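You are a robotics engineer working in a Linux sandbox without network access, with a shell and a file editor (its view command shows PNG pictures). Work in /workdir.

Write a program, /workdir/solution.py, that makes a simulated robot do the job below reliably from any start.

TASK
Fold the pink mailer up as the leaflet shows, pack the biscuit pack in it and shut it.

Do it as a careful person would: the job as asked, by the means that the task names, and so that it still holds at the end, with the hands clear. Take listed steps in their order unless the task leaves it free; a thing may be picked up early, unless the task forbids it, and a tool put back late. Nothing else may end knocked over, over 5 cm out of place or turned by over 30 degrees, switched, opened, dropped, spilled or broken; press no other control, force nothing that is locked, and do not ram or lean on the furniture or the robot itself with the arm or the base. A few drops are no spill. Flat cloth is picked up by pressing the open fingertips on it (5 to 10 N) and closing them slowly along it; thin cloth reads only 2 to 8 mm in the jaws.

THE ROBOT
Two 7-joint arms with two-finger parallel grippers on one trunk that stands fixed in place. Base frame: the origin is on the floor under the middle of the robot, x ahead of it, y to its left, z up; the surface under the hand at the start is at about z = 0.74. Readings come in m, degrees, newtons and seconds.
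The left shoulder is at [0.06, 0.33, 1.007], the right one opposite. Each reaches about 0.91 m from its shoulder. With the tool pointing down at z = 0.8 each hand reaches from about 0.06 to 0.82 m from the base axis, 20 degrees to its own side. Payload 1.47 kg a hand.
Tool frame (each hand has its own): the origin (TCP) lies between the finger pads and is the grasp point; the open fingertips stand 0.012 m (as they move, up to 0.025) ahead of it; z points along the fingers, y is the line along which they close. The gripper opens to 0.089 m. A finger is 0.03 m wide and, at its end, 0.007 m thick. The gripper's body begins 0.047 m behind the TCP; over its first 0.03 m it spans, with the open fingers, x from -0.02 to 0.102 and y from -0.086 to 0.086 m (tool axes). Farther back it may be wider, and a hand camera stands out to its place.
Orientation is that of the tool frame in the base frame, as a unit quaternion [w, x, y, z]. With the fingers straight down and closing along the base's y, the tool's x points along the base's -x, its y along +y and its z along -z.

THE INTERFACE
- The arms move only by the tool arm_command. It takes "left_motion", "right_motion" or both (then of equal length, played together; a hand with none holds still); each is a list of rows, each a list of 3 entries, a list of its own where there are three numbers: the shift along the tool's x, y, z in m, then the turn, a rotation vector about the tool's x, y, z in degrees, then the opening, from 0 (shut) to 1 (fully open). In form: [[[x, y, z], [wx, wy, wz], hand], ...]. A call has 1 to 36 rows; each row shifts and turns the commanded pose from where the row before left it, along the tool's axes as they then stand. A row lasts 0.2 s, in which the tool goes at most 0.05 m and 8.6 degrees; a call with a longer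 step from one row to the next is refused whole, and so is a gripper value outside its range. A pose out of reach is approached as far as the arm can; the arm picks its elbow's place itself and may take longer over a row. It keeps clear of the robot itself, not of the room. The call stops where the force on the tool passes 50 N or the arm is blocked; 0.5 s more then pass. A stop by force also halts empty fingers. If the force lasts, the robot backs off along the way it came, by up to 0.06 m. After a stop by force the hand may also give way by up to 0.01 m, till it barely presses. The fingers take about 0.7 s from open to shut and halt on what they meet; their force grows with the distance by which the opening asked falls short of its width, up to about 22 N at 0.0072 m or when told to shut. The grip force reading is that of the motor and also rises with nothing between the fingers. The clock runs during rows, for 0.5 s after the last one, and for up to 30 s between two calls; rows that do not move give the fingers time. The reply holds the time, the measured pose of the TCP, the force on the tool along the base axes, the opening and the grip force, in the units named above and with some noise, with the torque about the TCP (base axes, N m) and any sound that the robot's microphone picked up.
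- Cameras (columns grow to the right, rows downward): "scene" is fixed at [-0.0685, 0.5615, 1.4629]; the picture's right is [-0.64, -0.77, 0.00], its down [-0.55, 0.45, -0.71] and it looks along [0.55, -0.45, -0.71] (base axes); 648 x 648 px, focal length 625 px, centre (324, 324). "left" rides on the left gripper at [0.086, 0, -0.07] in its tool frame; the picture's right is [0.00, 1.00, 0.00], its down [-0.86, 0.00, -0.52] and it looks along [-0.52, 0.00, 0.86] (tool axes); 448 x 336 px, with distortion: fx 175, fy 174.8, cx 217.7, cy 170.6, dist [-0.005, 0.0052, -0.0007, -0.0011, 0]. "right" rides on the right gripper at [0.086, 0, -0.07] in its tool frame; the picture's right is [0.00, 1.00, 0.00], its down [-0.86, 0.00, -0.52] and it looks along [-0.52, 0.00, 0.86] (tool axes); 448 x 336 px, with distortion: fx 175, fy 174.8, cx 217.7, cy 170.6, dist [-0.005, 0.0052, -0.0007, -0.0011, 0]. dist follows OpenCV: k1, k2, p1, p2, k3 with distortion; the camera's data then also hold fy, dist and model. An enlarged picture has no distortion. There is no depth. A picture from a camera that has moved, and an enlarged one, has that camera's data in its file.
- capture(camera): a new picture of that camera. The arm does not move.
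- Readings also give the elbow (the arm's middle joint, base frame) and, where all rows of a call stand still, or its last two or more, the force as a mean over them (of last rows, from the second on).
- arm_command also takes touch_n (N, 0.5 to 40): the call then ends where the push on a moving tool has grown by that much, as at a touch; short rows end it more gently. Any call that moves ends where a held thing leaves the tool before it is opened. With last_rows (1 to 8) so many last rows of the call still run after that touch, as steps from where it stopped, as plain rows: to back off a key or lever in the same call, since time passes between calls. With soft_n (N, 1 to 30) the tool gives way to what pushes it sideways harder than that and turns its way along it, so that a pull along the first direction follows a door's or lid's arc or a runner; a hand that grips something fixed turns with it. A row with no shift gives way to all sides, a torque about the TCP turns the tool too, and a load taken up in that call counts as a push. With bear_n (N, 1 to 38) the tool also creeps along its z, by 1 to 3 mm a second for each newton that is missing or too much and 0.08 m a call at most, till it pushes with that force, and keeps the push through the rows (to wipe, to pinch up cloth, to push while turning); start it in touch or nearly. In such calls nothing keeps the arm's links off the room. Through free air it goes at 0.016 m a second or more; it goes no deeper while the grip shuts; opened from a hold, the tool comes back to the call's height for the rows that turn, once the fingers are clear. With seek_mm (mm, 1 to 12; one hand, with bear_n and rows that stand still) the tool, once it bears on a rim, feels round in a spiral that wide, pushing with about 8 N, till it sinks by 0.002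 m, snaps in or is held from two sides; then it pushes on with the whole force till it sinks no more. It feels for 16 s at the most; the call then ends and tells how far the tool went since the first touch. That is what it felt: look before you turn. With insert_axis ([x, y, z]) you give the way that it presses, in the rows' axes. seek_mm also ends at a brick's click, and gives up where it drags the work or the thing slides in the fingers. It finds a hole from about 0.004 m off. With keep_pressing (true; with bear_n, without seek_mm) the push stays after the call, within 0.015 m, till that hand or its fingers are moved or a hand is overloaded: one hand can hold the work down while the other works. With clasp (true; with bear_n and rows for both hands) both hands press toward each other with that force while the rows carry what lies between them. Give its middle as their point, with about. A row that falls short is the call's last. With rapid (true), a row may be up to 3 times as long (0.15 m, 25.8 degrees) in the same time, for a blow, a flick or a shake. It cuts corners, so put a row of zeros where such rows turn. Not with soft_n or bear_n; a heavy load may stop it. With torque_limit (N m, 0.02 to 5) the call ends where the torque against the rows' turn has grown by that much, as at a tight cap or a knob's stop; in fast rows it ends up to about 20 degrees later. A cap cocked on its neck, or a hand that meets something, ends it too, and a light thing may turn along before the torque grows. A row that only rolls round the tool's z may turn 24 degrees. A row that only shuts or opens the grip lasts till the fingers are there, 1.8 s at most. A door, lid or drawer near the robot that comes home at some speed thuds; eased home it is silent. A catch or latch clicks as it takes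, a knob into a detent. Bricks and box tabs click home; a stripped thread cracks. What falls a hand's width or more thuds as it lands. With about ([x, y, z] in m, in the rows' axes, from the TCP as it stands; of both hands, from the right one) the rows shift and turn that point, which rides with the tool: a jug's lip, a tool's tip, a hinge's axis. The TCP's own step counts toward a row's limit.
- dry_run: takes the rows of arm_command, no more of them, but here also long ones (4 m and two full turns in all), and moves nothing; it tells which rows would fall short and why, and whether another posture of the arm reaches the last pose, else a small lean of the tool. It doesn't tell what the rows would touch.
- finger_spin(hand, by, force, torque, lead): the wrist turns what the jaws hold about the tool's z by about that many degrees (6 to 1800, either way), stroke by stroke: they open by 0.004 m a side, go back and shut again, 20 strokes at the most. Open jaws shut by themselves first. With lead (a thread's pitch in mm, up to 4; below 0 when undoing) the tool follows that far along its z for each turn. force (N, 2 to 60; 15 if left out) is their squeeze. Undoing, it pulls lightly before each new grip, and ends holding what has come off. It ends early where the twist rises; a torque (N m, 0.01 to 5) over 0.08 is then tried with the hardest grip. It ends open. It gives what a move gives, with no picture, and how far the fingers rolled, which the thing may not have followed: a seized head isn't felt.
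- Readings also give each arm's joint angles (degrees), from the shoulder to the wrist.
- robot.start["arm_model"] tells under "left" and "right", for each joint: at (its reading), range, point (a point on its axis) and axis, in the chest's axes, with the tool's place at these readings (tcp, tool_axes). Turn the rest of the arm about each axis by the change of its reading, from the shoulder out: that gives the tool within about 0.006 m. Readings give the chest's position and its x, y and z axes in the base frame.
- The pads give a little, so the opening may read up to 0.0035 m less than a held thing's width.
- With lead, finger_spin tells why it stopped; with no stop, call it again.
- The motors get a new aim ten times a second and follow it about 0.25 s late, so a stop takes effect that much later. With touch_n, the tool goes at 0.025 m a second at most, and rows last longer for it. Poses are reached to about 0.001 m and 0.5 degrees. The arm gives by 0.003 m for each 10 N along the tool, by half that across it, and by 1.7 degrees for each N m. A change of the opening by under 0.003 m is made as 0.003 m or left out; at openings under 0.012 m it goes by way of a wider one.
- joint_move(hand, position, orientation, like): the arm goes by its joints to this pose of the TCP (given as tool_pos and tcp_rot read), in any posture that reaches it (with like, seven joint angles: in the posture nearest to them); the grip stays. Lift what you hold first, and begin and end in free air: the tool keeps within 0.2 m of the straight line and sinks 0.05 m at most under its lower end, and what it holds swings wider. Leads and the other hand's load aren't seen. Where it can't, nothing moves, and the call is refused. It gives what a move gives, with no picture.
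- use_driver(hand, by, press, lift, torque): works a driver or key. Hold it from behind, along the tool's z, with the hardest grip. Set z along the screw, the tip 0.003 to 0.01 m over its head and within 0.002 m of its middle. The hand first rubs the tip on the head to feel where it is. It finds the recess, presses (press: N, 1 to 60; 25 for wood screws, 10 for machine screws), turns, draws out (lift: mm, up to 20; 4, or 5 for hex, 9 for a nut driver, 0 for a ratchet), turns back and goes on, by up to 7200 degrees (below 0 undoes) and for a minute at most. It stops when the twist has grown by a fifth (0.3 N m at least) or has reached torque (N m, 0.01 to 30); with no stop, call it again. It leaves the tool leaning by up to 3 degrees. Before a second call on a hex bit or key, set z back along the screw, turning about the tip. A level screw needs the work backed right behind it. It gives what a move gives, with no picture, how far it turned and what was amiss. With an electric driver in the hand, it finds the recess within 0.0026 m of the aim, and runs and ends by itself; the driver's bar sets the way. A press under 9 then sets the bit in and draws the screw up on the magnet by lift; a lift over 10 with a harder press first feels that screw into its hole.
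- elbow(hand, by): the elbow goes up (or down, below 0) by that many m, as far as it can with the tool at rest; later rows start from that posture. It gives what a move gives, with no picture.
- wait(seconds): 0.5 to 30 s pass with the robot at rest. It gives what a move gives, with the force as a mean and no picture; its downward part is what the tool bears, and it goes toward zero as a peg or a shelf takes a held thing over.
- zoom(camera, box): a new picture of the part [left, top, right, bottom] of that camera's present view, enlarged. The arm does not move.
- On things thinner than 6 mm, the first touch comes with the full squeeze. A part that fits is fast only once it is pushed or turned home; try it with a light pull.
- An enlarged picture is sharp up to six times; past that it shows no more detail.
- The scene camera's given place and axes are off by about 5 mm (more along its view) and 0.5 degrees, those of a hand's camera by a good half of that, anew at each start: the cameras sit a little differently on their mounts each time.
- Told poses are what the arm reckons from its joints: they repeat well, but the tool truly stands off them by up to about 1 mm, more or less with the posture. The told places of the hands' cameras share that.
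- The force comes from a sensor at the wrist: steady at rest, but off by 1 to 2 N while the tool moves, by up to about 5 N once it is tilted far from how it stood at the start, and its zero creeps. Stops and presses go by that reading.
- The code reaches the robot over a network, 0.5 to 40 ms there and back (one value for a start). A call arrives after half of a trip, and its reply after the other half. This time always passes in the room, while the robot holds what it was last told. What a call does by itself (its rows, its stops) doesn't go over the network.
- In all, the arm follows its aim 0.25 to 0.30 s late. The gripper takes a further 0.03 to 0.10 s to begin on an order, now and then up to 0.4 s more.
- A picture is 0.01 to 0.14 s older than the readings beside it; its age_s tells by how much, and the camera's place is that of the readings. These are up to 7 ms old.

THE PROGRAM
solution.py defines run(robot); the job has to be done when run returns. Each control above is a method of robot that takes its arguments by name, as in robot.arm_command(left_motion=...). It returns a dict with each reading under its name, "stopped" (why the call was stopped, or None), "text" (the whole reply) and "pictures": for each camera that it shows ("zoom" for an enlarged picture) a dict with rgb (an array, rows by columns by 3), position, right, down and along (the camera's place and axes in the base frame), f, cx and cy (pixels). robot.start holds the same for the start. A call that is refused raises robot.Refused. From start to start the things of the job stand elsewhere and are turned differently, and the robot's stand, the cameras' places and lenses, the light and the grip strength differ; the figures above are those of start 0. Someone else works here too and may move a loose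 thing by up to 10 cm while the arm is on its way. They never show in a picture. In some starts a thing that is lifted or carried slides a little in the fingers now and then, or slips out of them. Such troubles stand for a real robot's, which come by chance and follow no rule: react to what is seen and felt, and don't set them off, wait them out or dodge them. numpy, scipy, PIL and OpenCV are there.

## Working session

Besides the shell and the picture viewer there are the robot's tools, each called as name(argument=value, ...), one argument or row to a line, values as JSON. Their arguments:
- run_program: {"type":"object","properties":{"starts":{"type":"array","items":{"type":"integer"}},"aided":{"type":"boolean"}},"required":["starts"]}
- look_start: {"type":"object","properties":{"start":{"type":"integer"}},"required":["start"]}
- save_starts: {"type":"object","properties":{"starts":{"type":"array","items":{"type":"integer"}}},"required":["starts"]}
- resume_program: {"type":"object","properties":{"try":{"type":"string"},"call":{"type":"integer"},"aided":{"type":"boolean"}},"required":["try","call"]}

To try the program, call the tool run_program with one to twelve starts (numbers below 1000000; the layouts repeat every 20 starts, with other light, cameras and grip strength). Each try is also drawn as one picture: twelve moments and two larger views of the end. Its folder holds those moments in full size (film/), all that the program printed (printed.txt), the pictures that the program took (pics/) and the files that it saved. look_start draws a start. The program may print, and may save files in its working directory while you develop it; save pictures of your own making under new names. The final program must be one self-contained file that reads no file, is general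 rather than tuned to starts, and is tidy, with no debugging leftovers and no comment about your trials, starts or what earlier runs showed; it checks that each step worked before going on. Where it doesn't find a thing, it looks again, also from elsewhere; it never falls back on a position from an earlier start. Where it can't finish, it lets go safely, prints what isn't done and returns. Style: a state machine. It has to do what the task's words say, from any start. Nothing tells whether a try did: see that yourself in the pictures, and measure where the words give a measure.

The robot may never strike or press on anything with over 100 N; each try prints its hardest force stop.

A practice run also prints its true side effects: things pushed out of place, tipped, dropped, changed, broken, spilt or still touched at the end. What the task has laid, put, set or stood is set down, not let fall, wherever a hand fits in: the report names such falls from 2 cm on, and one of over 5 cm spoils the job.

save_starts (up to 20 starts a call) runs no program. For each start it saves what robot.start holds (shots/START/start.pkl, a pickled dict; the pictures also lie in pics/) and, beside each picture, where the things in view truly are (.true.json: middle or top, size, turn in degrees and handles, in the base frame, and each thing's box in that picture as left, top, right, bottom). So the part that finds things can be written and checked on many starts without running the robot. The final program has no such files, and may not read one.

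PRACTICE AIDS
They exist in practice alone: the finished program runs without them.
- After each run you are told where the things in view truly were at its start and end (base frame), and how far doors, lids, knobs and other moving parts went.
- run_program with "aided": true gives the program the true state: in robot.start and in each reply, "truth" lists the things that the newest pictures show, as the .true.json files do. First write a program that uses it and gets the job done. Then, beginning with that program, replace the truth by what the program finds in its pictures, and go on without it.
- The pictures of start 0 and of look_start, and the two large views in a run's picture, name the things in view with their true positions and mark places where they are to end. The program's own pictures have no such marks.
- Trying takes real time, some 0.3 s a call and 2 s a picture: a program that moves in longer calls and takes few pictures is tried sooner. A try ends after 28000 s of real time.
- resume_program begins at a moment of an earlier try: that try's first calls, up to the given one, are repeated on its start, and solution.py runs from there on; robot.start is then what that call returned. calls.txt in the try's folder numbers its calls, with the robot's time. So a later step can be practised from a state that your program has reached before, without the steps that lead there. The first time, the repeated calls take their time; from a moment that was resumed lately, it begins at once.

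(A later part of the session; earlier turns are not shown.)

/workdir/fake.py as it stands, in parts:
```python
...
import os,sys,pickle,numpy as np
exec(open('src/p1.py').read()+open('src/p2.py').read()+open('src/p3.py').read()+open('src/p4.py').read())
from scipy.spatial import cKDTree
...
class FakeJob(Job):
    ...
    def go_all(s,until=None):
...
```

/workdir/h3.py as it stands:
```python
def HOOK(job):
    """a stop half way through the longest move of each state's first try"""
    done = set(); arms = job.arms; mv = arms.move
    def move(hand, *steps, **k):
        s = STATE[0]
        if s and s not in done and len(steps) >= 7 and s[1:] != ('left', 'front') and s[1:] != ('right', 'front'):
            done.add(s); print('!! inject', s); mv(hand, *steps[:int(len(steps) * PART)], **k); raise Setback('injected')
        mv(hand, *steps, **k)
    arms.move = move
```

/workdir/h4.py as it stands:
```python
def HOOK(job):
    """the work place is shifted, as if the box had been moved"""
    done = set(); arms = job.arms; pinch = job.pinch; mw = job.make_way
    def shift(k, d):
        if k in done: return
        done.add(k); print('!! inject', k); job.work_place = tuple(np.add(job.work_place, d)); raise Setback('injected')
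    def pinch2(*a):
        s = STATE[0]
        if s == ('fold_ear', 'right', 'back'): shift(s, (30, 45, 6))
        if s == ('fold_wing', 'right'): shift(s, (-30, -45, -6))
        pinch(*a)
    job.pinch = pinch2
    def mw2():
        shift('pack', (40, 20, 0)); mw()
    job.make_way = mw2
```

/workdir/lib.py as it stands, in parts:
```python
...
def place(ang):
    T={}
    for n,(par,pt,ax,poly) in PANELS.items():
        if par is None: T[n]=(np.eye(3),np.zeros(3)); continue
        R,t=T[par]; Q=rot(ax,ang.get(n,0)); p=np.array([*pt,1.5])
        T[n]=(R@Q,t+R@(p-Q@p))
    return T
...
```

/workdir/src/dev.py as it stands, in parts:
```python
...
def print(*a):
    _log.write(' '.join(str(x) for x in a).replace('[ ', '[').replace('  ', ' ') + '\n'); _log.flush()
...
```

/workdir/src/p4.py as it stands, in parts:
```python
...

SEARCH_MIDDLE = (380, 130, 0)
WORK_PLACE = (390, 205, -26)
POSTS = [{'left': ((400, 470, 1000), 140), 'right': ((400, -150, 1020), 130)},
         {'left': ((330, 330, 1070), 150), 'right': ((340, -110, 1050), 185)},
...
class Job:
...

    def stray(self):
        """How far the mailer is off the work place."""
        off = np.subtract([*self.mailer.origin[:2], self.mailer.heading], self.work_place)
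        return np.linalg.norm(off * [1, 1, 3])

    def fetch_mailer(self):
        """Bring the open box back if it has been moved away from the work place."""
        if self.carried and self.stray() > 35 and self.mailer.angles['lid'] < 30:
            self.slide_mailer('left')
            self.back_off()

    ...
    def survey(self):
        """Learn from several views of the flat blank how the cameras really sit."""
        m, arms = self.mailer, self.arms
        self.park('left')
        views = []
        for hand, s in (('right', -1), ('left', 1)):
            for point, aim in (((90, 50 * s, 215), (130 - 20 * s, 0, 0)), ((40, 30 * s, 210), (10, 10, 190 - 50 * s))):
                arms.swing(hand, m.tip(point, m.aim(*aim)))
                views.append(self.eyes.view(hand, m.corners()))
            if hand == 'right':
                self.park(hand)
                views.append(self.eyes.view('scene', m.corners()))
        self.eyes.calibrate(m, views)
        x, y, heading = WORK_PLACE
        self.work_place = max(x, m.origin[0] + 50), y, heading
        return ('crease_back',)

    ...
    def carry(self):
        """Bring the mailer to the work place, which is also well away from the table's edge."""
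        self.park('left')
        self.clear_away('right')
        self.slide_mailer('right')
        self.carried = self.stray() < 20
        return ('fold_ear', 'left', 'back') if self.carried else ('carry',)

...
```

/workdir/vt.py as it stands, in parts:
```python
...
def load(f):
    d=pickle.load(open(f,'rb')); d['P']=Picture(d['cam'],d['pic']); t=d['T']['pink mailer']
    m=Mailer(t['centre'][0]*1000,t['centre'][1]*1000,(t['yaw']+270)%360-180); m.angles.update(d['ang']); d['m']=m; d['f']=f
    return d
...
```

```bash
cd /workdir && export OMP_NUM_THREADS=1 && cat > t7.py <<'E'
from fake import *
from multiprocessing import Pool
def go(k,wp):
    j=FakeJob(k); sv=j.survey
    def s2():
        r=sv(); j.work_place=wp; return r
    j.survey=s2
    # log the largest wrist distance from the shoulder
    ck=j.arms.check; far={}
    def c2(h,step,tag,card=False):
        ck(h,step,tag,card); q=j.arms.q[h][3]; key=(j.now,h)
        if q<far.get(key,(999,))[0]: far[key]=(q,tag)
    j.arms.check=c2
    log=j.go_all()
    return wp,[(key[0],round(v[0]),v[1]) for key,v in log.items() if key[1]=='reach' and v[0]<0],sorted((round(v[0]),k,v[1]) for k,v in far.items())[:4]
if __name__=='__main__':
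    with Pool(2) as p:
        for r in p.starmap(go,[(3,w) for w in [(390,205,-26),(461,205,-26),(471,215,-26),(481,225,-26),(461,175,-26),(461,190,-26)]]): print(r)
E
python t7.py; python -c "
import pickle
m=pickle.load(open('shots/3/start.pkl','rb'))['arm_model']['right']; print(m['range'])"
```

```text
((390, 205, -26), [], [(48, (('fold_back',), 'left'), 'fold_back:448<go:-736'), (73, (('survey',), 'right'), 'SW survey:381<go:-736 1.0'), (79, (('fold_wing', 'left'), 'left'), 'SW fold_wing:623<go:-736 1.0'), (81, (('square_back',), 'right'), 'square_back:504<go:-736')])
((461, 205, -26), [], [(48, (('fold_back',), 'left'), 'fold_back:448<go:-736'), (48, (('fold_wing', 'left'), 'left'), 'SW fold_wing:623<go:-736 1.0'), (59, (('square_back',), 'right'), 'square_back:504<go:-736'), (67, (('shut',), 'right'), 'shut:695<go:-736')])
((471, 215, -26), [], [(36, (('fold_wing', 'left'), 'left'), 'SW fold_wing:623<go:-736 1.0'), (48, (('fold_back',), 'left'), 'fold_back:448<go:-736'), (50, (('square_back',), 'right'), 'square_back:504<go:-736'), (61, (('shut',), 'right'), 'shut:695<go:-736')])
((481, 225, -26), [(('fold_wing', 'left'), -309, 'l fold_wing:628<go:-736')], [(23, (('fold_wing', 'left'), 'left'), 'SW fold_wing:623<go:-736 1.0'), (37, (('square_back',), 'right'), 'square_back:504<go:-736'), (48, (('fold_back',), 'left'), 'fold_back:448<go:-736'), (53, (('shut',), 'right'), 'shut:695<go:-736')])
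((461, 175, -26), [], [(48, (('fold_back',), 'left'), 'fold_back:448<go:-736'), (55, (('fold_wing', 'left'), 'left'), 'SW fold_wing:623<go:-736 1.0'), (68, (('square_back',), 'right'), 'square_back:504<go:-736'), (73, (('survey',), 'right'), 'SW survey:381<go:-736 1.0')])
((461, 190, -26), [], [(48, (('fold_back',), 'left'), 'fold_back:448<go:-736'), (52, (('fold_wing', 'left'), 'left'), 'SW fold_wing:623<go:-736 1.0'), (64, (('square_back',), 'right'), 'square_back:504<go:-736'), (71, (('shut',), 'right'), 'shut:695<go:-736')])
[[-175.0, 175.0], [-116.0, 118.0], [-175.0, 175.0], [-3.0, 181.0], [-175.0, 175.0], [-95.0, 178.0], [-175.0, 175.0]]
```

```bash
cd /workdir && python - <<'E'
s=open('src/p4.py').read()
s=s.replace("WORK_PLACE = (390, 205, -26)\n","")
s=s.replace("SEARCH_MIDDLE = (380, 130, 0)\n","SEARCH_MIDDLE = (380, 130, 0)\nWORK_X_RANGE, WORK_Y, WORK_HEADING = (390, 455), 205, -26\n")
s=s.replace("""        x, y, heading = WORK_PLACE
        self.work_place = max(x, m.origin[0] + 50), y, heading
""","""        self.work_place = np.clip(m.origin[0] + 50, *WORK_X_RANGE), WORK_Y, WORK_HEADING
""")
s=s.replace('''    def stray(self):
        """How far the mailer is off the work place."""
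        off = np.subtract([*self.mailer.origin[:2], self.mailer.heading], self.work_place)
        return np.linalg.norm(off * [1, 1, 3])
''','''    def at_work_place(self):
        off = np.subtract([*self.mailer.origin[:2], self.mailer.heading], self.work_place)
        return np.linalg.norm(off * [1, 1, 3]) < 18
''')
s=s.replace("self.carried and self.stray() > 35 and","self.carried and not self.at_work_place() and")
s=s.replace("self.carried = self.stray() < 20","self.carried = self.at_work_place()")
open('src/p4.py','w').write(s)
s=open('h4.py').read()
s=s.replace("(30, 45, 6)","(-35, -25, 6)").replace("(-30, -45, -6)","(35, 25, -6)").replace("(40, 20, 0)","(-25, -15, 0)")
open('h4.py','w').write(s)
E
grep -n "stray\|WORK_" src/p4.py; ./B "$(cat h4.py)"
```

```text
4:WORK_X_RANGE, WORK_Y, WORK_HEADING = (390, 455), 205, -26
386:        self.work_place = np.clip(m.origin[0] + 50, *WORK_X_RANGE), WORK_Y, WORK_HEADING
```

run_program(
  starts=[163,161],
  aided=true,
)

```text
start 163: the program ran to its end; ended at 841 s after 412 calls; force stops 0; side effects: none; picture: runs/073_start163/film.png
truly, at the start (base frame, m): pink mailer middle [0.411, 0.172, 0.741], turned -96.0 degrees; biscuit pack middle [0.588, -0.084, 0.75], turned 129.0 degrees; pink mailer inside top [0.415, 0.172, 0.743], turned -96.0 degrees; pink mailer right inner wall middle [0.393, -0.006, 0.741], turned to 0.0 degrees (shut 90.0, open 0.0); pink mailer right wall top middle [0.396, 0.023, 0.741], turned to 0.0 degrees (shut 90.0, open 0.0); pink mailer right back ear middle [0.477, 0.052, 0.741], turned to 0.0 degrees (shut 90.0, open 0.0); pink mailer right outer wall middle [0.399, 0.053, 0.741], turned to -0.0 degrees (shut 90.0, open 0.0); pink mailer right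 lid wing middle [0.557, 0.055, 0.741], turned to 0.0 degrees (shut 90.0, open 0.0); pink mailer right front ear middle [0.323, 0.068, 0.741], turned to -0.0 degrees (shut 90.0, open 0.0); pink mailer left wall top middle [0.426, 0.321, 0.741], turned to 0.0 degrees (shut 90.0, open 0.0); pink mailer left outer wall middle [0.423, 0.291, 0.741], turned to -0.0 degrees (shut 90.0, open 0.0); pink mailer left inner wall middle [0.429, 0.35, 0.741], turned to 0.0 degrees (shut 90.0, open 0.0); pink mailer left front ear middle [0.345, 0.292, 0.741], turned to -0.0 degrees (shut 90.0, open 0.0); pink mailer back wall middle [0.49, 0.164, 0.741], turned to -0.0 degrees (shut 90.0, open 0.0); pink mailer left back ear middle [0.5, 0.276, 0.741], turned to 0.0 degrees (shut 90.0, open 0.0); pink mailer lid middle [0.567, 0.156, 0.741], turned to -0.0 degrees (shut 90.0, open 0.0)
truly, at the end (base frame, m): pink mailer middle [0.427, 0.196, 0.741], turned -117.0 degrees; biscuit pack middle [0.424, 0.2, 0.753], turned 62.0 degrees; pink mailer inside top [0.43, 0.194, 0.743], turned -117.0 degrees; pink mailer left wall top middle [0.468, 0.276, 0.795], turned to 81.3 degrees (shut 90.0, open 0.0); pink mailer left front ear middle [0.441, 0.29, 0.767], turned to 89.5 degrees (shut 90.0, open 0.0); pink mailer left outer wall middle [0.469, 0.279, 0.768], turned to 89.5 degrees (shut 90.0, open 0.0); pink mailer left inner wall middle [0.466, 0.273, 0.77], turned to 97.8 degrees (shut 90.0, open 0.0); pink mailer left lid wing middle [0.464, 0.268, 0.773], turned to 94.1 degrees (shut 90.0, open 0.0); pink mailer left back ear middle [0.493, 0.263, 0.766], turned to 89.5 degrees (shut 90.0, open 0.0); pink mailer front wall middle [0.379, 0.22, 0.768], turned to 89.1 degrees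 (shut 90.0, open 0.0); pink mailer tuck flap middle [0.382, 0.219, 0.767], turned to 88.3 degrees (shut 90.0, open 0.0); pink mailer lid middle [0.427, 0.196, 0.792], turned to 91.2 degrees (shut 90.0, open 0.0); pink mailer right wall top middle [0.386, 0.116, 0.795], turned to 80.9 degrees (shut 90.0, open 0.0); pink mailer right back ear middle [0.412, 0.102, 0.766], turned to 89.5 degrees (shut 90.0, open 0.0); pink mailer right outer wall middle [0.384, 0.113, 0.768], turned to 89.5 degrees (shut 90.0, open 0.0); pink mailer right inner wall middle [0.387, 0.119, 0.77], turned to 98.2 degrees (shut 90.0, open 0.0)
truly, parts that move: pink mailer right inner wall turns from 90 (shut) to 0 (open) degrees: 0 at the start, 0 to 109.3 on the way, 98.2 at the end; pink mailer right wall top turns from 90 (shut) to 0 (open) degrees: 0 at the start, 0 to 97.8 on the way, 80.9 at the end; pink mailer right back ear turns from 90 (shut) to 0 (open) degrees: 0 at the start, -38.7 to 163.1 on the way, 89.5 at the end; pink mailer right outer wall turns from 90 (shut) to 0 (open) degrees: -0 at the start, -0.1 to 90.6 on the way, 89.5 at the end; pink mailer right lid wing turns from 90 (shut) to 0 (open) degrees: 0 at the start, 0 to 161.8 on the way, 96 at the end; pink mailer right front ear turns from 90 (shut) to 0 (open) degrees: -0 at the start, -24.5 to 160.2 on the way, 89.5 at the end; pink mailer left wall top turns from 90 (shut) to 0 (open) degrees: 0 at the start, 0 to 99.2 on the way, 81.3 at the end; pink mailer left outer wall turns from 90 (shut) to 0 (open) degrees: -0 at the start, -0 to 90.5 on the way, 89.5 at the end

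start 161: the program ran to its end; ended at 864 s after 414 calls; force stops 0; side effects: none; picture: runs/073_start161/film.png
truly, at the start (base frame, m): pink mailer middle [0.406, 0.167, 0.741], turned -64.0 degrees; biscuit pack middle [0.547, -0.172, 0.75], turned 123.0 degrees; pink mailer inside top [0.41, 0.169, 0.743], turned -64.0 degrees; pink mailer right inner wall middle [0.486, 0.006, 0.741], turned to 0.0 degrees (shut 90.0, open 0.0); pink mailer right wall top middle [0.473, 0.033, 0.741], turned to 0.0 degrees (shut 90.0, open 0.0); pink mailer right front ear middle [0.386, 0.032, 0.741], turned to -0.0 degrees (shut 90.0, open 0.0); pink mailer right outer wall middle [0.459, 0.059, 0.741], turned to -0.0 degrees (shut 90.0, open 0.0); pink mailer left outer wall middle [0.353, 0.275, 0.741], turned to -0.0 degrees (shut 90.0, open 0.0); pink mailer left back ear middle [0.426, 0.302, 0.741], turned to 0.0 degrees (shut 90.0, open 0.0); pink mailer back wall middle [0.477, 0.202, 0.741], turned to -0.0 degrees (shut 90.0, open 0.0); pink mailer left wall top middle [0.34, 0.301, 0.741], turned to 0.0 degrees (shut 90.0, open 0.0); pink mailer left front ear middle [0.287, 0.234, 0.741], turned to -0.0 degrees (shut 90.0, open 0.0); pink mailer front wall middle [0.336, 0.132, 0.741], turned to 0.0 degrees (shut 90.0, open 0.0); pink mailer left inner wall middle [0.327, 0.328, 0.741], turned to 0.0 degrees (shut 90.0, open 0.0); pink mailer left lid wing middle [0.502, 0.327, 0.741], turned to 0.0 degrees (shut 90.0, open 0.0); pink mailer lid middle [0.546, 0.236, 0.741], turned to -0.0 degrees (shut 90.0, open 0.0)
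truly, at the end (base frame, m): pink mailer middle [0.425, 0.194, 0.741], turned -116.0 degrees; biscuit pack middle [0.42, 0.198, 0.753], turned 65.0 degrees; pink mailer inside top [0.428, 0.192, 0.743], turned -116.0 degrees; pink mailer left wall top middle [0.464, 0.275, 0.795], turned to 81.1 degrees (shut 90.0, open 0.0); pink mailer left front ear middle [0.436, 0.288, 0.767], turned to 89.5 degrees (shut 90.0, open 0.0); pink mailer left outer wall middle [0.465, 0.278, 0.768], turned to 89.5 degrees (shut 90.0, open 0.0); pink mailer left inner wall middle [0.462, 0.272, 0.77], turned to 98.0 degrees (shut 90.0, open 0.0); pink mailer left lid wing middle [0.46, 0.266, 0.773], turned to 93.5 degrees (shut 90.0, open 0.0); pink mailer left back ear middle [0.49, 0.262, 0.766], turned to 89.5 degrees (shut 90.0, open 0.0); pink mailer front wall middle [0.377, 0.217, 0.768], turned to 89.0 degrees (shut 90.0, open 0.0); pink mailer right wall top middle [0.386, 0.112, 0.795], turned to 80.7 degrees (shut 90.0, open 0.0); pink mailer tuck flap middle [0.38, 0.215, 0.767], turned to 88.3 degrees (shut 90.0, open 0.0); pink mailer lid middle [0.425, 0.194, 0.792], turned to 91.2 degrees (shut 90.0, open 0.0); pink mailer right back ear middle [0.412, 0.1, 0.766], turned to 89.5 degrees (shut 90.0, open 0.0); pink mailer right outer wall middle [0.384, 0.109, 0.768], turned to 89.5 degrees (shut 90.0, open 0.0); pink mailer right inner wall middle [0.387, 0.116, 0.77], turned to 98.4 degrees (shut 90.0, open 0.0)
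truly, parts that move: pink mailer right inner wall turns from 90 (shut) to 0 (open) degrees: 0 at the start, 0 to 109.5 on the way, 98.4 at the end; pink mailer right wall top turns from 90 (shut) to 0 (open) degrees: 0 at the start, 0 to 98 on the way, 80.7 at the end; pink mailer right front ear turns from 90 (shut) to 0 (open) degrees: -0 at the start, -21.1 to 161.4 on the way, 89.5 at the end; pink mailer right outer wall turns from 90 (shut) to 0 (open) degrees: -0 at the start, -0.1 to 90.6 on the way, 89.5 at the end; pink mailer left outer wall turns from 90 (shut) to 0 (open) degrees: -0 at the start, -0 to 90.5 on the way, 89.5 at the end; pink mailer left back ear turns from 90 (shut) to 0 (open) degrees: 0 at the start, -41.6 to 160.3 on the way, 89.5 at the end; pink mailer back wall turns from 90 (shut) to 0 (open) degrees: -0 at the start, -0 to 151.8 on the way, 91.4 at the end; pink mailer left wall top turns from 90 (shut) to 0 (open) degrees: 0 at the start, 0 to 99.2 on the way, 81.1 at the end
```

```bash
cd /workdir && cp -r src src_073 && ./LL 073; for d in runs/073_*; do sed -n '/== pack/,$p' $d/log.txt | cut -c1-200; done
```

```text
# runs/073_start161
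Setback in "fold ear right back": injected
REPEAT == fold_ear right back call 157 t=314 |  look 151 421 182 -20 e[-0.2 -1.6 -0.1] 1547/228 B=78-0 L=1+0
Setback in "fold wing right": injected
REPEAT == fold_wing right call 288 t=595 |  look 282 453 200 -26 e[-0.1 -0.2 -0.3] 1110/279 B=90+1 L=-0-1
Setback in "pack": injected
REPEAT == pack call 357 t=764 |  look 351 430 191 -26 e[0.7 -0.7 -0.6] 1308/228 B=90+1 L=-25-2
The mailer is folded, packed and shut.
end t=864 425 194 -26 t0 B=91 F=89 LBE=90 LFE=90 LI=98 LO=90 LT=81 LW=94 L=91 RBE=90 RFE=90 RI=98 RO=90 RT=81 RW=97 T=88
# runs/073_start163
Setback in "fold ear right back": injected
REPEAT == fold_ear right back call 158 t=309 |  look 152 422 183 -20 e[1.1 -3. -0.5] 1542/448 B=78-0 L=1+0
 STOP 206 stopped in row 19 (right hand): the held thing left the tool; the commanded pose is now the measured one
Setback in "fold wing right": injected
REPEAT == fold_wing right call 292 t=599 |  look 286 453 202 -26 e[1.7 -1.3 -0.5] 1069/386 B=90+0 L=-1-0
Setback in "pack": injected
REPEAT == pack call 354 t=737 |  look 348 432 193 -26 e[1.6 -1.8 -0.6] 1190/422 B=89+2 L=-25-2
The mailer is folded, packed and shut.
end t=841 427 196 -27 t0 B=91 F=89 LBE=90 LFE=90 LI=98 LO=90 LT=81 LW=94 L=91 RBE=90 RFE=90 RI=98 RO=90 RT=81 RW=96 T=88
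== pack call 315 t=659
!! inject pack
Setback in "pack": injected
 search False 324 453 196 -28 e[0.6 -0.2 -0.6] 617/205 B=90+1 F=90-0 LO=90+2 LW=94+1 L=-25-1 RO=90+0 RW=97-0 T=55+2
 search True 331 453 196 -28 e[2.2 -1.4 -0.7] 1169/321 B=90+1 F=90-1 LO=90-3 LW=94+1 L=-25+1 RO=90+1 RW=97+2 T=55-1
 look 337 453 196 -28 e[0.4 -0.1 -0.5] 2603/405 LO=90+2 F=90+0 L=-25-1 RO=90+2 B=90+0 T=55+2 LW=94+1 RW=97-0
 look 346 453 196 -28 e[-0.1 -0.7 -0.2] 978/420 
 look 351 430 191 -26 e[0.7 -0.7 -0.6] 1308/228 B=90+1 L=-25-2
== pack call 357 t=764
 pack 362 right [263.7 -272.4] 123 0.67 true [547. -172. 750.] 123 e[-2.7 0.5] 0
 pack 365 right [266.3 -272. ] 123 0.81 true [547. -172. 750.] 123 e[-0.2 -0.3] 0
 pack 367 right [264.7 -272.4] 124 0.79 true [547. -172. 750.] 123 e[-1.8 0.1] 1
 look 375 430 190 -26 e[-0.5 -0.1 -0.4] 1136/196 L=-25-1 T=55+2
 pack 380 right [-23.2 -2.3] 64 0.64 true [410. 199. 822.] 64 e[-2.4 -0.6] 0
== check_pack call 383 t=806
 look 389 431 190 -26 e[-0.3 -0.2 -0.3] 2563/450 L=-26-1 T=55+2
 pack 390 left [-6.6 2.5] 64 0.75 true [426. 195. 753.] 64 e[-0.1 0.1] 0
 pack 391 right [-6.8 2.2] 64 0.83 true [426. 195. 753.] 64 e[-0.5 -0.1] 0
== shut call 391 t=812
 look 393 431 190 -26 e[-0.1 -0.3 -0.3] 2544/454 L=-26-1 T=55+2
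 look 410 425 194 -26 e[-0.6 -0.9 0.2] 2761/466 L=91+2 T=88-1?
The mailer is folded, packed and shut.
end t=864 425 194 -26 t0 B=91 F=89 LBE=90 LFE=90 LI=98 LO=90 LT=81 LW=94 L=91 RBE=90 RFE=90 RI=98 RO=90 RT=81 RW=97 T=88
== pack call 319 t=663
!! inject pack
Setback in "pack": injected
 search True 328 454 197 -28 e[2. -0.7 -0.4] 1056/151 B=89-1 F=90+3 LO=90+2 LW=94+4 L=-25+2 RO=90+2 RW=96+1 T=55-0
 look 334 454 197 -28 e[1. -0.3 -0.5] 2440/511 L=-25-1 RO=90+2 T=55+3 LW=94+1 F=90+1 RW=96+0 LO=90+2 B=89+1
 look 343 454 197 -28 e[1.8 -2.3 -0. ] 907/432 
 look 348 432 193 -26 e[1.6 -1.8 -0.6] 1190/422 B=89+2 L=-25-2
== pack call 354 t=737
 pack 359 right None true [588. -84. 750.] 129
 pack 360 scene [258.9 -176.8] 128 0.87 true [588. -84. 750.] 129 e[-3.  0.6] -1
 pack 363 right [261.3 -177. ] 128 0.80 true [588. -84. 750.] 129 e[-1. -0.6] -1
 pack 365 right [260.2 -177.8] 129 0.78 true [588. -84. 750.] 129 e[-2.3 -0.8] 0
 look 373 431 193 -26 e[-0.4 0.3 -0.4] 1105/209 L=-25-2 T=55+3
 pack 378 right [-23.  -1.8] 64 0.65 true [411. 203. 822.] 63 e[-1.6 -0.9] 1
== check_pack call 381 t=780
 look 387 433 192 -26 e[0.2 -0.6 -0.7] 2418/557 L=-26-2 T=55+3
 pack 388 left [-7.5 5. ] 63 0.76 true [429. 197. 753.] 63 e[-0.5 2.3] 0
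 pack 389 right [-5.4 0.5] 63 0.84 true [429. 197. 753.] 63 e[-0.7 -2.8] 0
== shut call 389 t=786
 look 391 433 192 -26 e[0.3 -0.6 -0.6] 2434/532 L=-26-1 T=55+3
 look 408 427 196 -27 e[-0.1 -0.9 -0.4] 2865/387 L=91+3 T=88-1?
The mailer is folded, packed and shut.
end t=841 427 196 -27 t0 B=91 F=89 LBE=90 LFE=90 LI=98 LO=90 LT=81 LW=94 L=91 RBE=90 RFE=90 RI=98 RO=90 RT=81 RW=96 T=88
```

View /workdir/runs/073_start163/film.png

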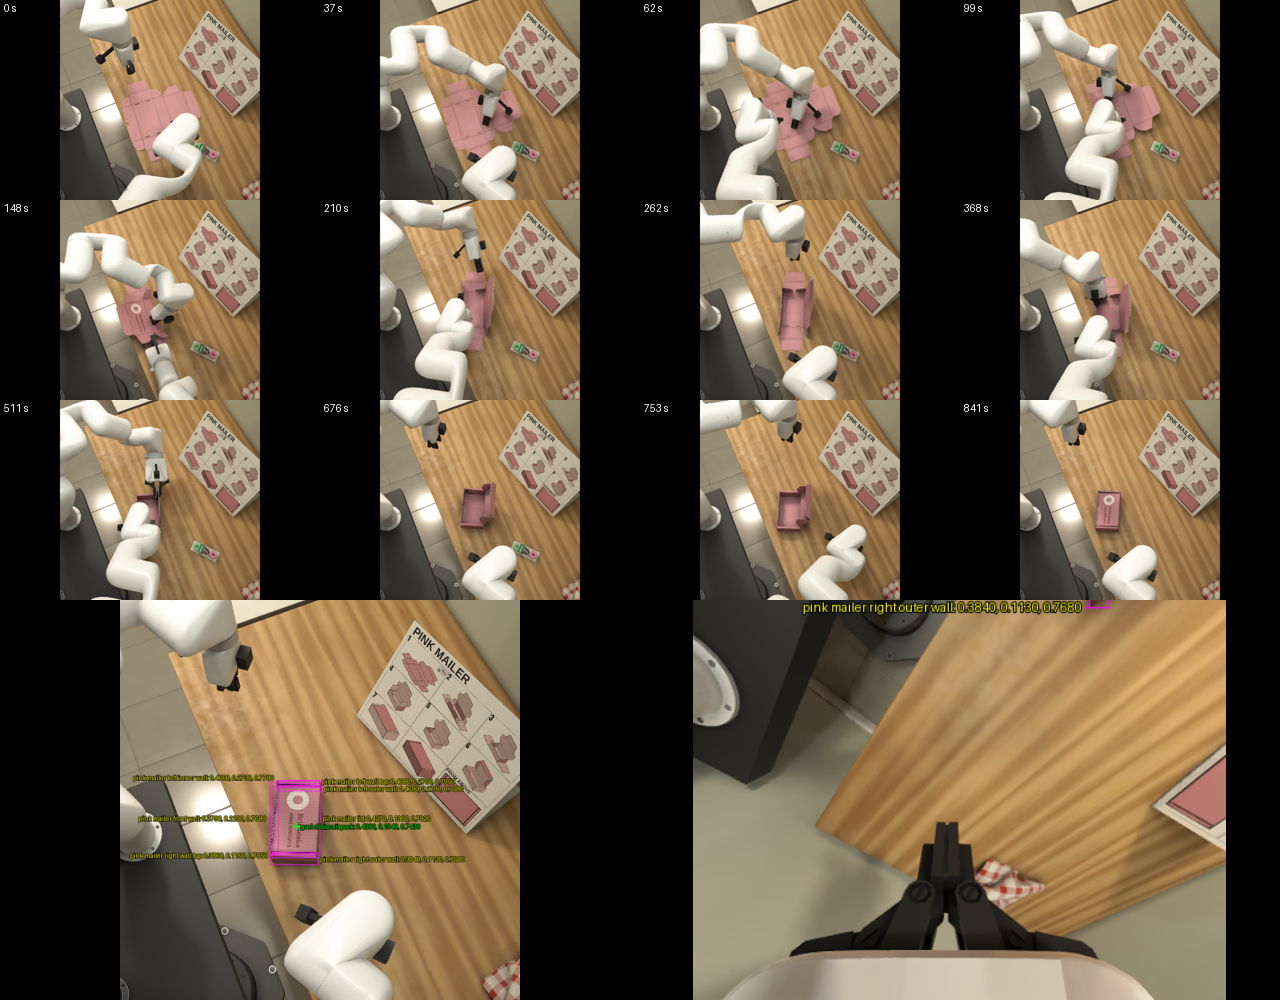

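```bash
cd /workdir; ./B "$(cat h3.py)" 'PART=0.5'
```

```text
(no output)
```

run_program(
  starts=[168,179],
  aided=true,
)

```text
start 168: the program ran to its end; ended at 1917 s after 824 calls; force stops 0; side effects: none; picture: runs/074_start168/film.png
truly, at the start (base frame, m): pink mailer middle [0.312, 0.044, 0.741], turned -94.0 degrees; biscuit pack middle [0.453, -0.262, 0.75], turned -165.0 degrees; pink mailer inside top [0.316, 0.044, 0.743], turned -94.0 degrees; pink mailer left lid wing middle [0.475, 0.135, 0.741], turned to 0.0 degrees (shut 90.0, open 0.0); pink mailer left back ear middle [0.397, 0.152, 0.741], turned to 0.0 degrees (shut 90.0, open 0.0); pink mailer lid middle [0.468, 0.034, 0.741], turned to -0.0 degrees (shut 90.0, open 0.0); pink mailer back wall middle [0.391, 0.039, 0.741], turned to -0.0 degrees (shut 90.0, open 0.0); pink mailer left outer wall middle [0.32, 0.164, 0.741], turned to -0.0 degrees (shut 90.0, open 0.0); pink mailer left wall top middle [0.322, 0.194, 0.741], turned to 0.0 degrees (shut 90.0, open 0.0); pink mailer left inner wall middle [0.324, 0.223, 0.741], turned to 0.0 degrees (shut 90.0, open 0.0); pink mailer tuck flap middle [0.541, 0.029, 0.741], turned to -0.0 degrees (shut 90.0, open 0.0); tea towel middle [0.62, -0.477, 0.761], its own corners [[0.642, -0.392, 0.741], [0.565, -0.499, 0.741], [0.573, -0.562, 0.755], [0.71, -0.421, 0.741]], 23% lying open; pink mailer left front ear middle [0.242, 0.162, 0.741], turned to -0.0 degrees (shut 90.0, open 0.0); pink mailer right lid wing middle [0.462, -0.067, 0.741], turned to 0.0 degrees (shut 90.0, open 0.0); pink mailer right back ear middle [0.382, -0.073, 0.741], turned to 0.0 degrees (shut 90.0, open 0.0); pink mailer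 front wall middle [0.233, 0.05, 0.741], turned to -0.0 degrees (shut 90.0, open 0.0)
truly, at the end (base frame, m): pink mailer middle [0.312, 0.263, 0.794], turned -103.0 degrees; biscuit pack middle [0.324, 0.256, 0.768], turned -103.0 degrees; pink mailer inside top [0.314, 0.263, 0.79], turned -103.0 degrees; pink mailer left front ear middle [0.358, 0.345, 0.825], turned to 89.4 degrees (shut 90.0, open 0.0); pink mailer left outer wall middle [0.36, 0.348, 0.794], turned to 89.5 degrees (shut 90.0, open 0.0); pink mailer left wall top middle [0.385, 0.339, 0.794], turned to 81.3 degrees (shut 90.0, open 0.0); pink mailer left inner wall middle [0.36, 0.341, 0.794], turned to 97.8 degrees (shut 90.0, open 0.0); pink mailer left lid wing middle [0.378, 0.329, 0.796], turned to 97.8 degrees (shut 90.0, open 0.0); pink mailer front wall middle [0.338, 0.257, 0.847], turned to 88.1 degrees (shut 90.0, open 0.0); pink mailer left back ear middle [0.358, 0.345, 0.764], turned to 89.4 degrees (shut 90.0, open 0.0); pink mailer tuck flap middle [0.368, 0.25, 0.842], turned to 98.7 degrees (shut 90.0, open 0.0); pink mailer lid middle [0.377, 0.248, 0.791], turned to 74.9 degrees (shut 90.0, open 0.0); pink mailer back wall middle [0.339, 0.257, 0.741], turned to 89.7 degrees (shut 90.0, open 0.0); pink mailer right lid wing middle [0.341, 0.175, 0.796], turned to 97.4 degrees (shut 90.0, open 0.0); pink mailer right inner wall middle [0.32, 0.172, 0.794], turned to 99.4 degrees (shut 90.0, open 0.0); pink mailer right wall top middle [0.344, 0.163, 0.794], turned to 79.7 degrees (shut 90.0, open 0.0)
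truly, parts that move: pink mailer left lid wing turns from 90 (shut) to 0 (open) degrees: 0 at the start, 0 to 164.5 on the way, 97.8 at the end; pink mailer left back ear turns from 90 (shut) to 0 (open) degrees: 0 at the start, -42.2 to 162.9 on the way, 89.4 at the end; pink mailer lid turns from 90 (shut) to 0 (open) degrees: -0 at the start, -48.3 to 80 on the way, 74.9 at the end; pink mailer back wall turns from 90 (shut) to 0 (open) degrees: -0 at the start, -0 to 151.9 on the way, 89.7 at the end; pink mailer left outer wall turns from 90 (shut) to 0 (open) degrees: -0 at the start, -0 to 90.6 on the way, 89.5 at the end; pink mailer left wall top turns from 90 (shut) to 0 (open) degrees: 0 at the start, 0 to 99 on the way, 81.3 at the end; pink mailer left inner wall turns from 90 (shut) to 0 (open) degrees: 0 at the start, 0 to 109.3 on the way, 97.8 at the end; pink mailer tuck flap turns from 90 (shut) to 0 (open) degrees: -0 at the start, -0 to 110.7 on the way, 98.7 at the end

start 179: the program ran to its end; ended at 1676 s after 804 calls; force stops 0; side effects: none; picture: runs/074_start179/film.png
truly, at the start (base frame, m): pink mailer middle [0.385, 0.194, 0.741], turned -94.0 degrees; biscuit pack middle [0.545, -0.118, 0.75], turned 140.0 degrees; pink mailer inside top [0.389, 0.194, 0.743], turned -94.0 degrees; pink mailer left inner wall middle [0.397, 0.373, 0.741], turned to 0.0 degrees (shut 90.0, open 0.0); pink mailer left wall top middle [0.395, 0.343, 0.741], turned to 0.0 degrees (shut 90.0, open 0.0); pink mailer left back ear middle [0.47, 0.301, 0.741], turned to 0.0 degrees (shut 90.0, open 0.0); pink mailer left outer wall middle [0.393, 0.314, 0.741], turned to -0.0 degrees (shut 90.0, open 0.0); pink mailer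 left lid wing middle [0.549, 0.285, 0.741], turned to 0.0 degrees (shut 90.0, open 0.0); pink mailer left front ear middle [0.315, 0.311, 0.741], turned to -0.0 degrees (shut 90.0, open 0.0); pink mailer right inner wall middle [0.373, 0.015, 0.741], turned to 0.0 degrees (shut 90.0, open 0.0); pink mailer right back ear middle [0.455, 0.076, 0.741], turned to 0.0 degrees (shut 90.0, open 0.0); pink mailer right lid wing middle [0.535, 0.083, 0.741], turned to 0.0 degrees (shut 90.0, open 0.0); pink mailer right wall top middle [0.375, 0.044, 0.741], turned to 0.0 degrees (shut 90.0, open 0.0); pink mailer back wall middle [0.464, 0.189, 0.741], turned to -0.0 degrees (shut 90.0, open 0.0); pink mailer right outer wall middle [0.377, 0.074, 0.741], turned to -0.0 degrees (shut 90.0, open 0.0); pink mailer lid middle [0.541, 0.184, 0.741], turned to -0.0 degrees (shut 90.0, open 0.0)
truly, at the end (base frame, m): pink mailer middle [0.434, 0.209, 0.741], turned -110.0 degrees; biscuit pack middle [0.43, 0.21, 0.753], turned 70.0 degrees; pink mailer inside top [0.438, 0.207, 0.743], turned -110.0 degrees; pink mailer left lid wing middle [0.471, 0.281, 0.83], turned to 96.6 degrees (shut 90.0, open 0.0); pink mailer left wall top middle [0.465, 0.294, 0.795], turned to 81.0 degrees (shut 90.0, open 0.0); pink mailer tuck flap middle [0.414, 0.216, 0.883], turned to 61.6 degrees (shut 90.0, open 0.0); pink mailer left front ear middle [0.437, 0.304, 0.767], turned to 89.5 degrees (shut 90.0, open 0.0); pink mailer left outer wall middle [0.466, 0.297, 0.768], turned to 89.5 degrees (shut 90.0, open 0.0); pink mailer left inner wall middle [0.464, 0.29, 0.77], turned to 98.1 degrees (shut 90.0, open 0.0); pink mailer left back ear middle [0.493, 0.284, 0.766], turned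 to 89.5 degrees (shut 90.0, open 0.0); pink mailer lid middle [0.459, 0.2, 0.839], turned to 28.2 degrees (shut 90.0, open 0.0); pink mailer front wall middle [0.385, 0.227, 0.768], turned to 89.4 degrees (shut 90.0, open 0.0); pink mailer right lid wing middle [0.416, 0.131, 0.83], turned to 96.7 degrees (shut 90.0, open 0.0); pink mailer right wall top middle [0.403, 0.124, 0.795], turned to 78.9 degrees (shut 90.0, open 0.0); pink mailer right back ear middle [0.431, 0.114, 0.766], turned to 89.5 degrees (shut 90.0, open 0.0); pink mailer right outer wall middle [0.402, 0.121, 0.768], turned to 89.6 degrees (shut 90.0, open 0.0)
truly, parts that move: pink mailer left inner wall turns from 90 (shut) to 0 (open) degrees: 0 at the start, 0 to 108.4 on the way, 98.1 at the end; pink mailer left wall top turns from 90 (shut) to 0 (open) degrees: 0 at the start, 0 to 99 on the way, 81 at the end; pink mailer left back ear turns from 90 (shut) to 0 (open) degrees: 0 at the start, -33.2 to 162.2 on the way, 89.5 at the end; pink mailer left outer wall turns from 90 (shut) to 0 (open) degrees: -0 at the start, -0 to 90.6 on the way, 89.5 at the end; pink mailer left lid wing turns from 90 (shut) to 0 (open) degrees: 0 at the start, 0 to 162.7 on the way, 96.6 at the end; pink mailer left front ear turns from 90 (shut) to 0 (open) degrees: -0 at the start, -27.9 to 160.8 on the way, 89.5 at the end; pink mailer right inner wall turns from 90 (shut) to 0 (open) degrees: 0 at the start, 0 to 109.8 on the way, 100.2 at the end; pink mailer right back ear turns from 90 (shut) to 0 (open) degrees: 0 at the start, -33.2 to 162.7 on the way, 89.5 at the end
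```

```bash
cd /workdir && ./LL 074 | cut -c1-170
```

```text
# runs/074_start168
Setback in "crease back": injected
REPEAT == crease_back call 58 t=87 |  look 54 311 45 -4 e[-0.4 -0.7 0.3] 2186/207 F=-0+1 B=3-1
Setback in "crease front": injected
REPEAT == crease_front call 108 t=164 |  look 104 309 45 -3 e[-0.5 -0.2 -0.2] 2101/149 F=7+0 B=20+0
Setback in "fold front": injected
REPEAT == fold_front call 153 t=233 |  look 149 310 45 -1 e[0.2 -0.7 -0.1] 2097/157 F=33+0 B=20+1
Setback in "fold back": injected
REPEAT == fold_back call 200 t=321 |  look 196 310 45 0 e[0.3 -0.6 -0.4] 2078/459 F=87+1 B=21-0
Setback in "fold ear left back": injected
REPEAT == fold_ear left back call 259 t=459 |  look 255 389 205 -26 e[0.6 -0.2 0.3] 2970/462 L=1+0 F=88+1 B=84-0 LBE=34+2
Setback in "fold ear right back": injected
REPEAT == fold_ear right back call 321 t=591 |  look 317 389 205 -26 e[0.8 -0.8 0.4] 2989/575 L=1+0 B=79-0 LFE=92+1 F=88+1 RBE=35+1 LBE=96+1
Setback in "raise side right": injected
REPEAT == raise_side right call 383 t=737 |  look 379 390 205 -26 e[0.4 -0.4 0.4] 3281/572 RT=14-8 RI=1+1 L=1+0 B=86-0 LFE=92+2 F=88+1 RFE=93+2 RO=12+4 RBE=96+2 LBE=96+1
Setback in "roll side right": injected
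REPEAT == roll_side right call 428 t=832 |  look 424 391 205 -25 e[-0.2 -0.2 -0.4] 3201/618 RT=25-2 RI=2-0 L=1+0 B=84-0 LFE=92+2 F=88+1 RFE=93+1 RO=48+2 RBE=96+2 LBE=96+2
Setback in "raise side left": injected
REPEAT == raise_side left call 480 t=944 |  look 476 391 205 -25 e[0.2 -0.6 -0.4] 2938/385 L=1+0 B=88-0 LO=13+1 LFE=92+1 LT=10-1 F=90+1 RO=90+1 LI=1-0 LBE=96+1
Setback in "roll side left": injected
REPEAT == roll_side left call 525 t=1041 |  look 521 390 206 -25 e[0.8 -0.9 0.1] 2889/433 L=1+0 B=88-0 LO=48-0 LFE=92+0 LT=26+1 F=90+1 RO=90+1 LI=2-0 LBE=96+1
Setback in "fold wing left": injected
REPEAT == fold_wing left call 567 t=1138 |  look 563 390 206 -25 e[0.7 -1.2 0. ] 2232/456 L=1+0 B=91-0 LO=90+2 LW=38+1 F=90+0 RO=90+2
Setback in "fold wing right": injected
REPEAT == fold_wing right call 617 t=1261 |  look 613 395 206 -27 e[0.6 -0.5 -0.4] 2384/410 L=0-2 B=91+1 LO=90+2 RW=40+1 LW=96+1 F=90+0 RO=90+2
 STOP 668 stopped in row 21 (right hand): the force on the tool changed by as much as was asked; the commanded pose now
Setback in "shut": injected
REPEAT == shut call 708 t=1459 |  look 704 394 202 -27 e[0.6 -0.5 0. ] 2682/485 L=38-1 B=91+1 LO=90+1 RW=97-1 LW=98+0 F=89+0 RO=90+1 T=61+3
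 STOP 726 stopped in row 3 (left hand): the held thing left the tool; the commanded pose is now the measured one
 BAD look 732 312 263 -13 e[101.6 -17.7 -14. ] 94/2526 L=75+15 T=99-9
Setback in "shut": the mailer is not as it was expected
Setback in "shut": the mailer is not in sight
Setback in "shut": the mailer is not in sight
Setback in "shut": the mailer is not in sight
Setback in "shut": the mailer is not in sight
Not done: the step "shut" and all after it, up to shutting the packed mailer.
end t=1917 312 263 -13 t90 B=90 F=88 LBE=89 LFE=89 LI=98 LO=90 LT=81 LW=98 L=75 RBE=90 RFE=89 RI=99 RO=90 RT=80 RW=97 T=99
# runs/074_start179
Setback in "crease back": injected
REPEAT == crease_back call 56 t=80 |  look 52 384 194 -4 e[0.3 0.3 0.7] 2231/220 F=0+2 B=3-1
 STOP 68 stopped in row 3 (right hand): the held thing left the tool; the commanded pose is now the measured one
Setback in "crease front": injected
REPEAT == crease_front call 104 t=160 |  look 100 384 194 -4 e[-0.  0.5 0.9] 2137/128 F=5+0 B=20+1
Setback in "fold front": injected
REPEAT == fold_front call 149 t=233 |  look 145 385 194 -2 e[0. -0.  0.3] 2137/149 F=33+0 B=20+0
Setback in "fold back": injected
REPEAT == fold_back call 192 t=319 |  look 188 390 193 -2 e[-2.  0.5 0.9] 2524/532 F=87+4 B=22-4
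Setback in "fold ear left back": injected
REPEAT == fold_ear left back call 249 t=453 |  look 245 435 205 -26 e[0. -0.3 0.7] 2716/457 L=1+0 F=87+0 B=82-0 LBE=34+1
Setback in "fold ear right back": injected
REPEAT == fold_ear right back call 311 t=591 |  look 307 434 205 -25 e[-0.3 0.2 0.8] 2681/614 LFE=92+1 B=78-0 L=1+0 F=87+1 RBE=34+1 LBE=95+1
Setback in "raise side right": injected
REPEAT == raise_side right call 372 t=736 |  look 368 433 206 -24 e[-0.2 0.8 0.1] 2941/660 LFE=92+1 RFE=94+1 B=85-0 RI=2+0 RT=12-5 RO=13+2 L=1+0 F=87+1 RBE=96+1 LBE=95+1
Setback in "roll side right": injected
REPEAT == roll_side right call 417 t=829 |  look 413 433 207 -24 e[-0.3 0.4 0.5] 2789/672 LFE=92+1 RFE=94+1 B=83-0 RI=3+0 RT=25-2 RO=48+1 L=1-0 F=87+1 RBE=96+1 LBE=95+1
Setback in "raise side left": injected
REPEAT == raise_side left call 469 t=944 |  look 465 432 208 -23 e[0.5 0.7 0.3] 2851/317 LFE=92+1 B=88-0 LO=12+0 LI=1+2 LT=11-2 RO=90+1 L=1+0 F=90+0 LBE=95+1
Setback in "roll side left": injected
REPEAT == roll_side left call 514 t=1041 |  look 510 432 209 -22 e[-0.1 0.2 0.2] 2753/417 LFE=92+0 B=88-0 LO=48+0 LI=2+2 LT=25-1 RO=90+1 L=1+0 F=90+0 LBE=95+1
Setback in "fold wing left": injected
REPEAT == fold_wing left call 556 t=1139 |  look 552 431 211 -22 e[0.7 -0.3 0.8] 2179/428 B=91+0 LO=90+2 RO=90+1 L=1-1 F=90+0 LW=42+1
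Setback in "fold wing right": injected
REPEAT == fold_wing right call 606 t=1263 |  look 602 436 212 -23 e[0. 0.5 0.7] 2272/395 B=91+2 LO=90+2 RO=90+2 L=0-3 F=90-0 RW=44+0 LW=95-0
Setback in "shut": injected
 STOP 679 stopped in row 4 (left hand): the held thing left the tool; the commanded pose is now the measured one
 BAD look 703 435 209 -20 e[0.5 0.5 0. ] 627/405
Setback in "shut": the mailer is not as it was expected
 BAD look 726 435 209 -20 e[0.2 0.2 0.2] 623/433
Setback in "shut": the mailer is not as it was expected
 BAD look 749 435 209 -20 e[0.3 -0.1 0.3] 620/432
Setback in "shut": the mailer is not as it was expected
 BAD look 772 434 209 -20 e[1.1 0.2 0.3] 636/421
Setback in "shut": the mailer is not as it was expected
 BAD look 795 434 209 -20 e[1. 0.1 0.4] 651/410
Setback in "shut": the mailer is not as it was expected
Not done: the step "shut" and all after it, up to shutting the packed mailer.
end t=1676 434 209 -20 t0 B=91 F=89 LBE=90 LFE=90 LI=98 LO=90 LT=81 LW=97 L=28 RBE=90 RFE=90 RI=100 RO=90 RT=79 RW=97 T=62
```

```bash
cd /workdir && for d in runs/074_*; do echo "# $d"; sed -n '/== shut/,$p' $d/log.txt | cut -c1-200 | head -42; done
```

```text
# runs/074_start168
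== shut call 677 t=1379
 look 679 398 200 -27 e[0.4 -0.6 -0.2] 2533/454 L=-26-2 T=55+2
!! inject ('shut',)
Setback in "shut": injected
 search True 698 394 202 -27 e[3.4 -2.1 -0. ] 1528/424 B=91+9 F=89+0 LO=90+1 LW=98-0 L=38-13 RO=90-0 RW=97+31 T=61+7
 look 704 394 202 -27 e[0.6 -0.5 0. ] 2682/485 L=38-1 B=91+1 LO=90+1 RW=97-1 LW=98+0 F=89+0 RO=90+1 T=61+3
== shut call 708 t=1459
 look 714 394 202 -27 e[0.8 -0.6 0. ] 2740/416 L=38-1 T=61+4
 STOP 726 stopped in row 3 (left hand): the held thing left the tool; the commanded pose is now the measured one
 BAD look 732 312 263 -13 e[101.6 -17.7 -14. ] 94/2526 L=75+15 T=99-9
Setback in "shut": the mailer is not as it was expected
 search False 739 312 263 -13 e[101.6 -17.7 -14. ] 495/1096 B=90+3 F=88+1 LO=90+1 LW=98+0 L=75+15 RO=90+1 RW=97-0 T=99-9
 search False 746 312 263 -13 e[101.6 -17.7 -14. ] 608/1394 B=90+3 F=88+1 LO=90+1 LW=98+0 L=75+15 RO=90+1 RW=97-0 T=99-9
 search False 753 312 263 -13 e[101.6 -17.7 -14. ] 591/1063 B=90+3 F=88+1 LO=90+1 LW=98+0 L=75+15 RO=90+1 RW=97-0 T=99-9
Setback in "shut": the mailer is not in sight
 search False 760 312 263 -13 e[101.6 -17.7 -14. ] 444/1113 B=90+3 F=88+1 LO=90+1 LW=98+0 L=75+15 RO=90+1 RW=97-0 T=99-9
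 search False 767 312 263 -13 e[101.6 -17.7 -14. ] 609/1386 B=90+3 F=88+1 LO=90+1 LW=98+0 L=75+15 RO=90+1 RW=97-0 T=99-9
 search False 774 312 263 -13 e[101.6 -17.7 -14. ] 421/1037 B=90+3 F=88+1 LO=90+1 LW=98+0 L=75+15 RO=90+1 RW=97-0 T=99-9
Setback in "shut": the mailer is not in sight
 search False 781 312 263 -13 e[101.6 -17.7 -14. ] 475/1097 B=90+3 F=88+1 LO=90+1 LW=98+0 L=75+15 RO=90+1 RW=97-0 T=99-9
 search False 788 312 263 -13 e[101.6 -17.7 -14. ] 333/1418 B=90+3 F=88+1 LO=90+1 LW=98+0 L=75+15 RO=90+1 RW=97-0 T=99-9
 search False 795 312 263 -13 e[101.6 -17.7 -14. ] 599/1059 B=90+3 F=88+1 LO=90+1 LW=98+0 L=75+15 RO=90+1 RW=97-0 T=99-9
Setback in "shut": the mailer is not in sight
 search False 802 312 263 -13 e[101.6 -17.7 -14. ] 474/1115 B=90+3 F=88+1 LO=90+1 LW=98+0 L=75+15 RO=90+1 RW=97-0 T=99-9
 search False 809 312 263 -13 e[101.6 -17.7 -14. ] 598/1384 B=90+3 F=88+1 LO=90+1 LW=98+0 L=75+15 RO=90+1 RW=97-0 T=99-9
 search False 816 312 263 -13 e[101.6 -17.7 -14. ] 431/1029 B=90+3 F=88+1 LO=90+1 LW=98+0 L=75+15 RO=90+1 RW=97-0 T=99-9
Setback in "shut": the mailer is not in sight
Not done: the step "shut" and all after it, up to shutting the packed mailer.
end t=1917 312 263 -13 t90 B=90 F=88 LBE=89 LFE=89 LI=98 LO=90 LT=81 LW=98 L=75 RBE=90 RFE=89 RI=99 RO=90 RT=80 RW=97 T=99
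# runs/074_start179
== shut call 666 t=1384
 look 668 439 209 -21 e[0.2 -0.3 0.8] 2434/471 L=-26-1 T=55+2
!! inject ('shut',)
Setback in "shut": injected
 STOP 679 stopped in row 4 (left hand): the held thing left the tool; the commanded pose is now the measured one
 search True 688 435 209 -20 e[0.8 0.2 0. ] 820/212 B=91+1 F=89-1 LO=90-3 LW=97+3 L=30-1 RO=90+2 RW=97+23 T=63+4
 look 694 435 209 -20 e[0.5 0.5 0. ] 2872/580 T=63+4 B=91+1 LO=90+2 RO=90+2 L=30-1 F=89+0 RW=97-0 LW=97+0
 BAD look 703 435 209 -20 e[0.5 0.5 0. ] 627/405 
Setback in "shut": the mailer is not as it was expected
 search True 711 435 209 -20 e[0.8 -0.4 0.2] 827/213 B=91+1 F=89-1 LO=90-2 LW=97+3 L=29-0 RO=90+2 RW=97+27 T=62+3
 look 717 435 209 -20 e[0.2 0.2 0.2] 2834/597 T=62+4 B=91+1 LO=90+2 RO=90+2 L=29-1 F=89+0 RW=97-0 LW=97+1
 BAD look 726 435 209 -20 e[0.2 0.2 0.2] 623/433 
Setback in "shut": the mailer is not as it was expected
 search True 734 435 209 -20 e[0.5 -0.3 0.3] 840/217 B=91-0 F=89-1 LO=90-2 LW=97+4 L=29+1 RO=90+2 RW=97+31 T=62+2
 look 740 435 209 -20 e[0.3 -0.1 0.3] 2762/667 T=62+4 B=91+1 LO=90+2 RO=90+2 L=29-1 F=89+0 RW=97-0 LW=97+1
 BAD look 749 435 209 -20 e[0.3 -0.1 0.3] 620/432 
Setback in "shut": the mailer is not as it was expected
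 search True 757 434 209 -20 e[1.2 -0.  0.4] 839/211 B=91+0 F=89-1 LO=90-2 LW=97+2 L=28+0 RO=90+2 RW=97+31 T=62+2
 look 763 434 209 -20 e[1.1 0.2 0.3] 2790/644 T=62+4 B=91+1 LO=90+2 RO=90+2 L=28-1 F=89+0 RW=97-0 LW=97+0
 BAD look 772 434 209 -20 e[1.1 0.2 0.3] 636/421 
Setback in "shut": the mailer is not as it was expected
 search True 780 434 209 -20 e[1.5 -0.4 0.4] 833/220 B=91+1 F=89-1 LO=90-2 LW=97+2 L=28-1 RO=90+2 RW=97+31 T=62+3
 look 786 434 209 -20 e[1. 0.1 0.4] 2761/660 T=62+4 B=91+1 LO=90+2 RO=90+2 L=28-1 F=89+0 RW=97+0 LW=97+1
 BAD look 795 434 209 -20 e[1. 0.1 0.4] 651/410 
Setback in "shut": the mailer is not as it was expected
Not done: the step "shut" and all after it, up to shutting the packed mailer.
end t=1676 434 209 -20 t0 B=91 F=89 LBE=90 LFE=90 LI=98 LO=90 LT=81 LW=97 L=28 RBE=90 RFE=90 RI=100 RO=90 RT=79 RW=97 T=62
```

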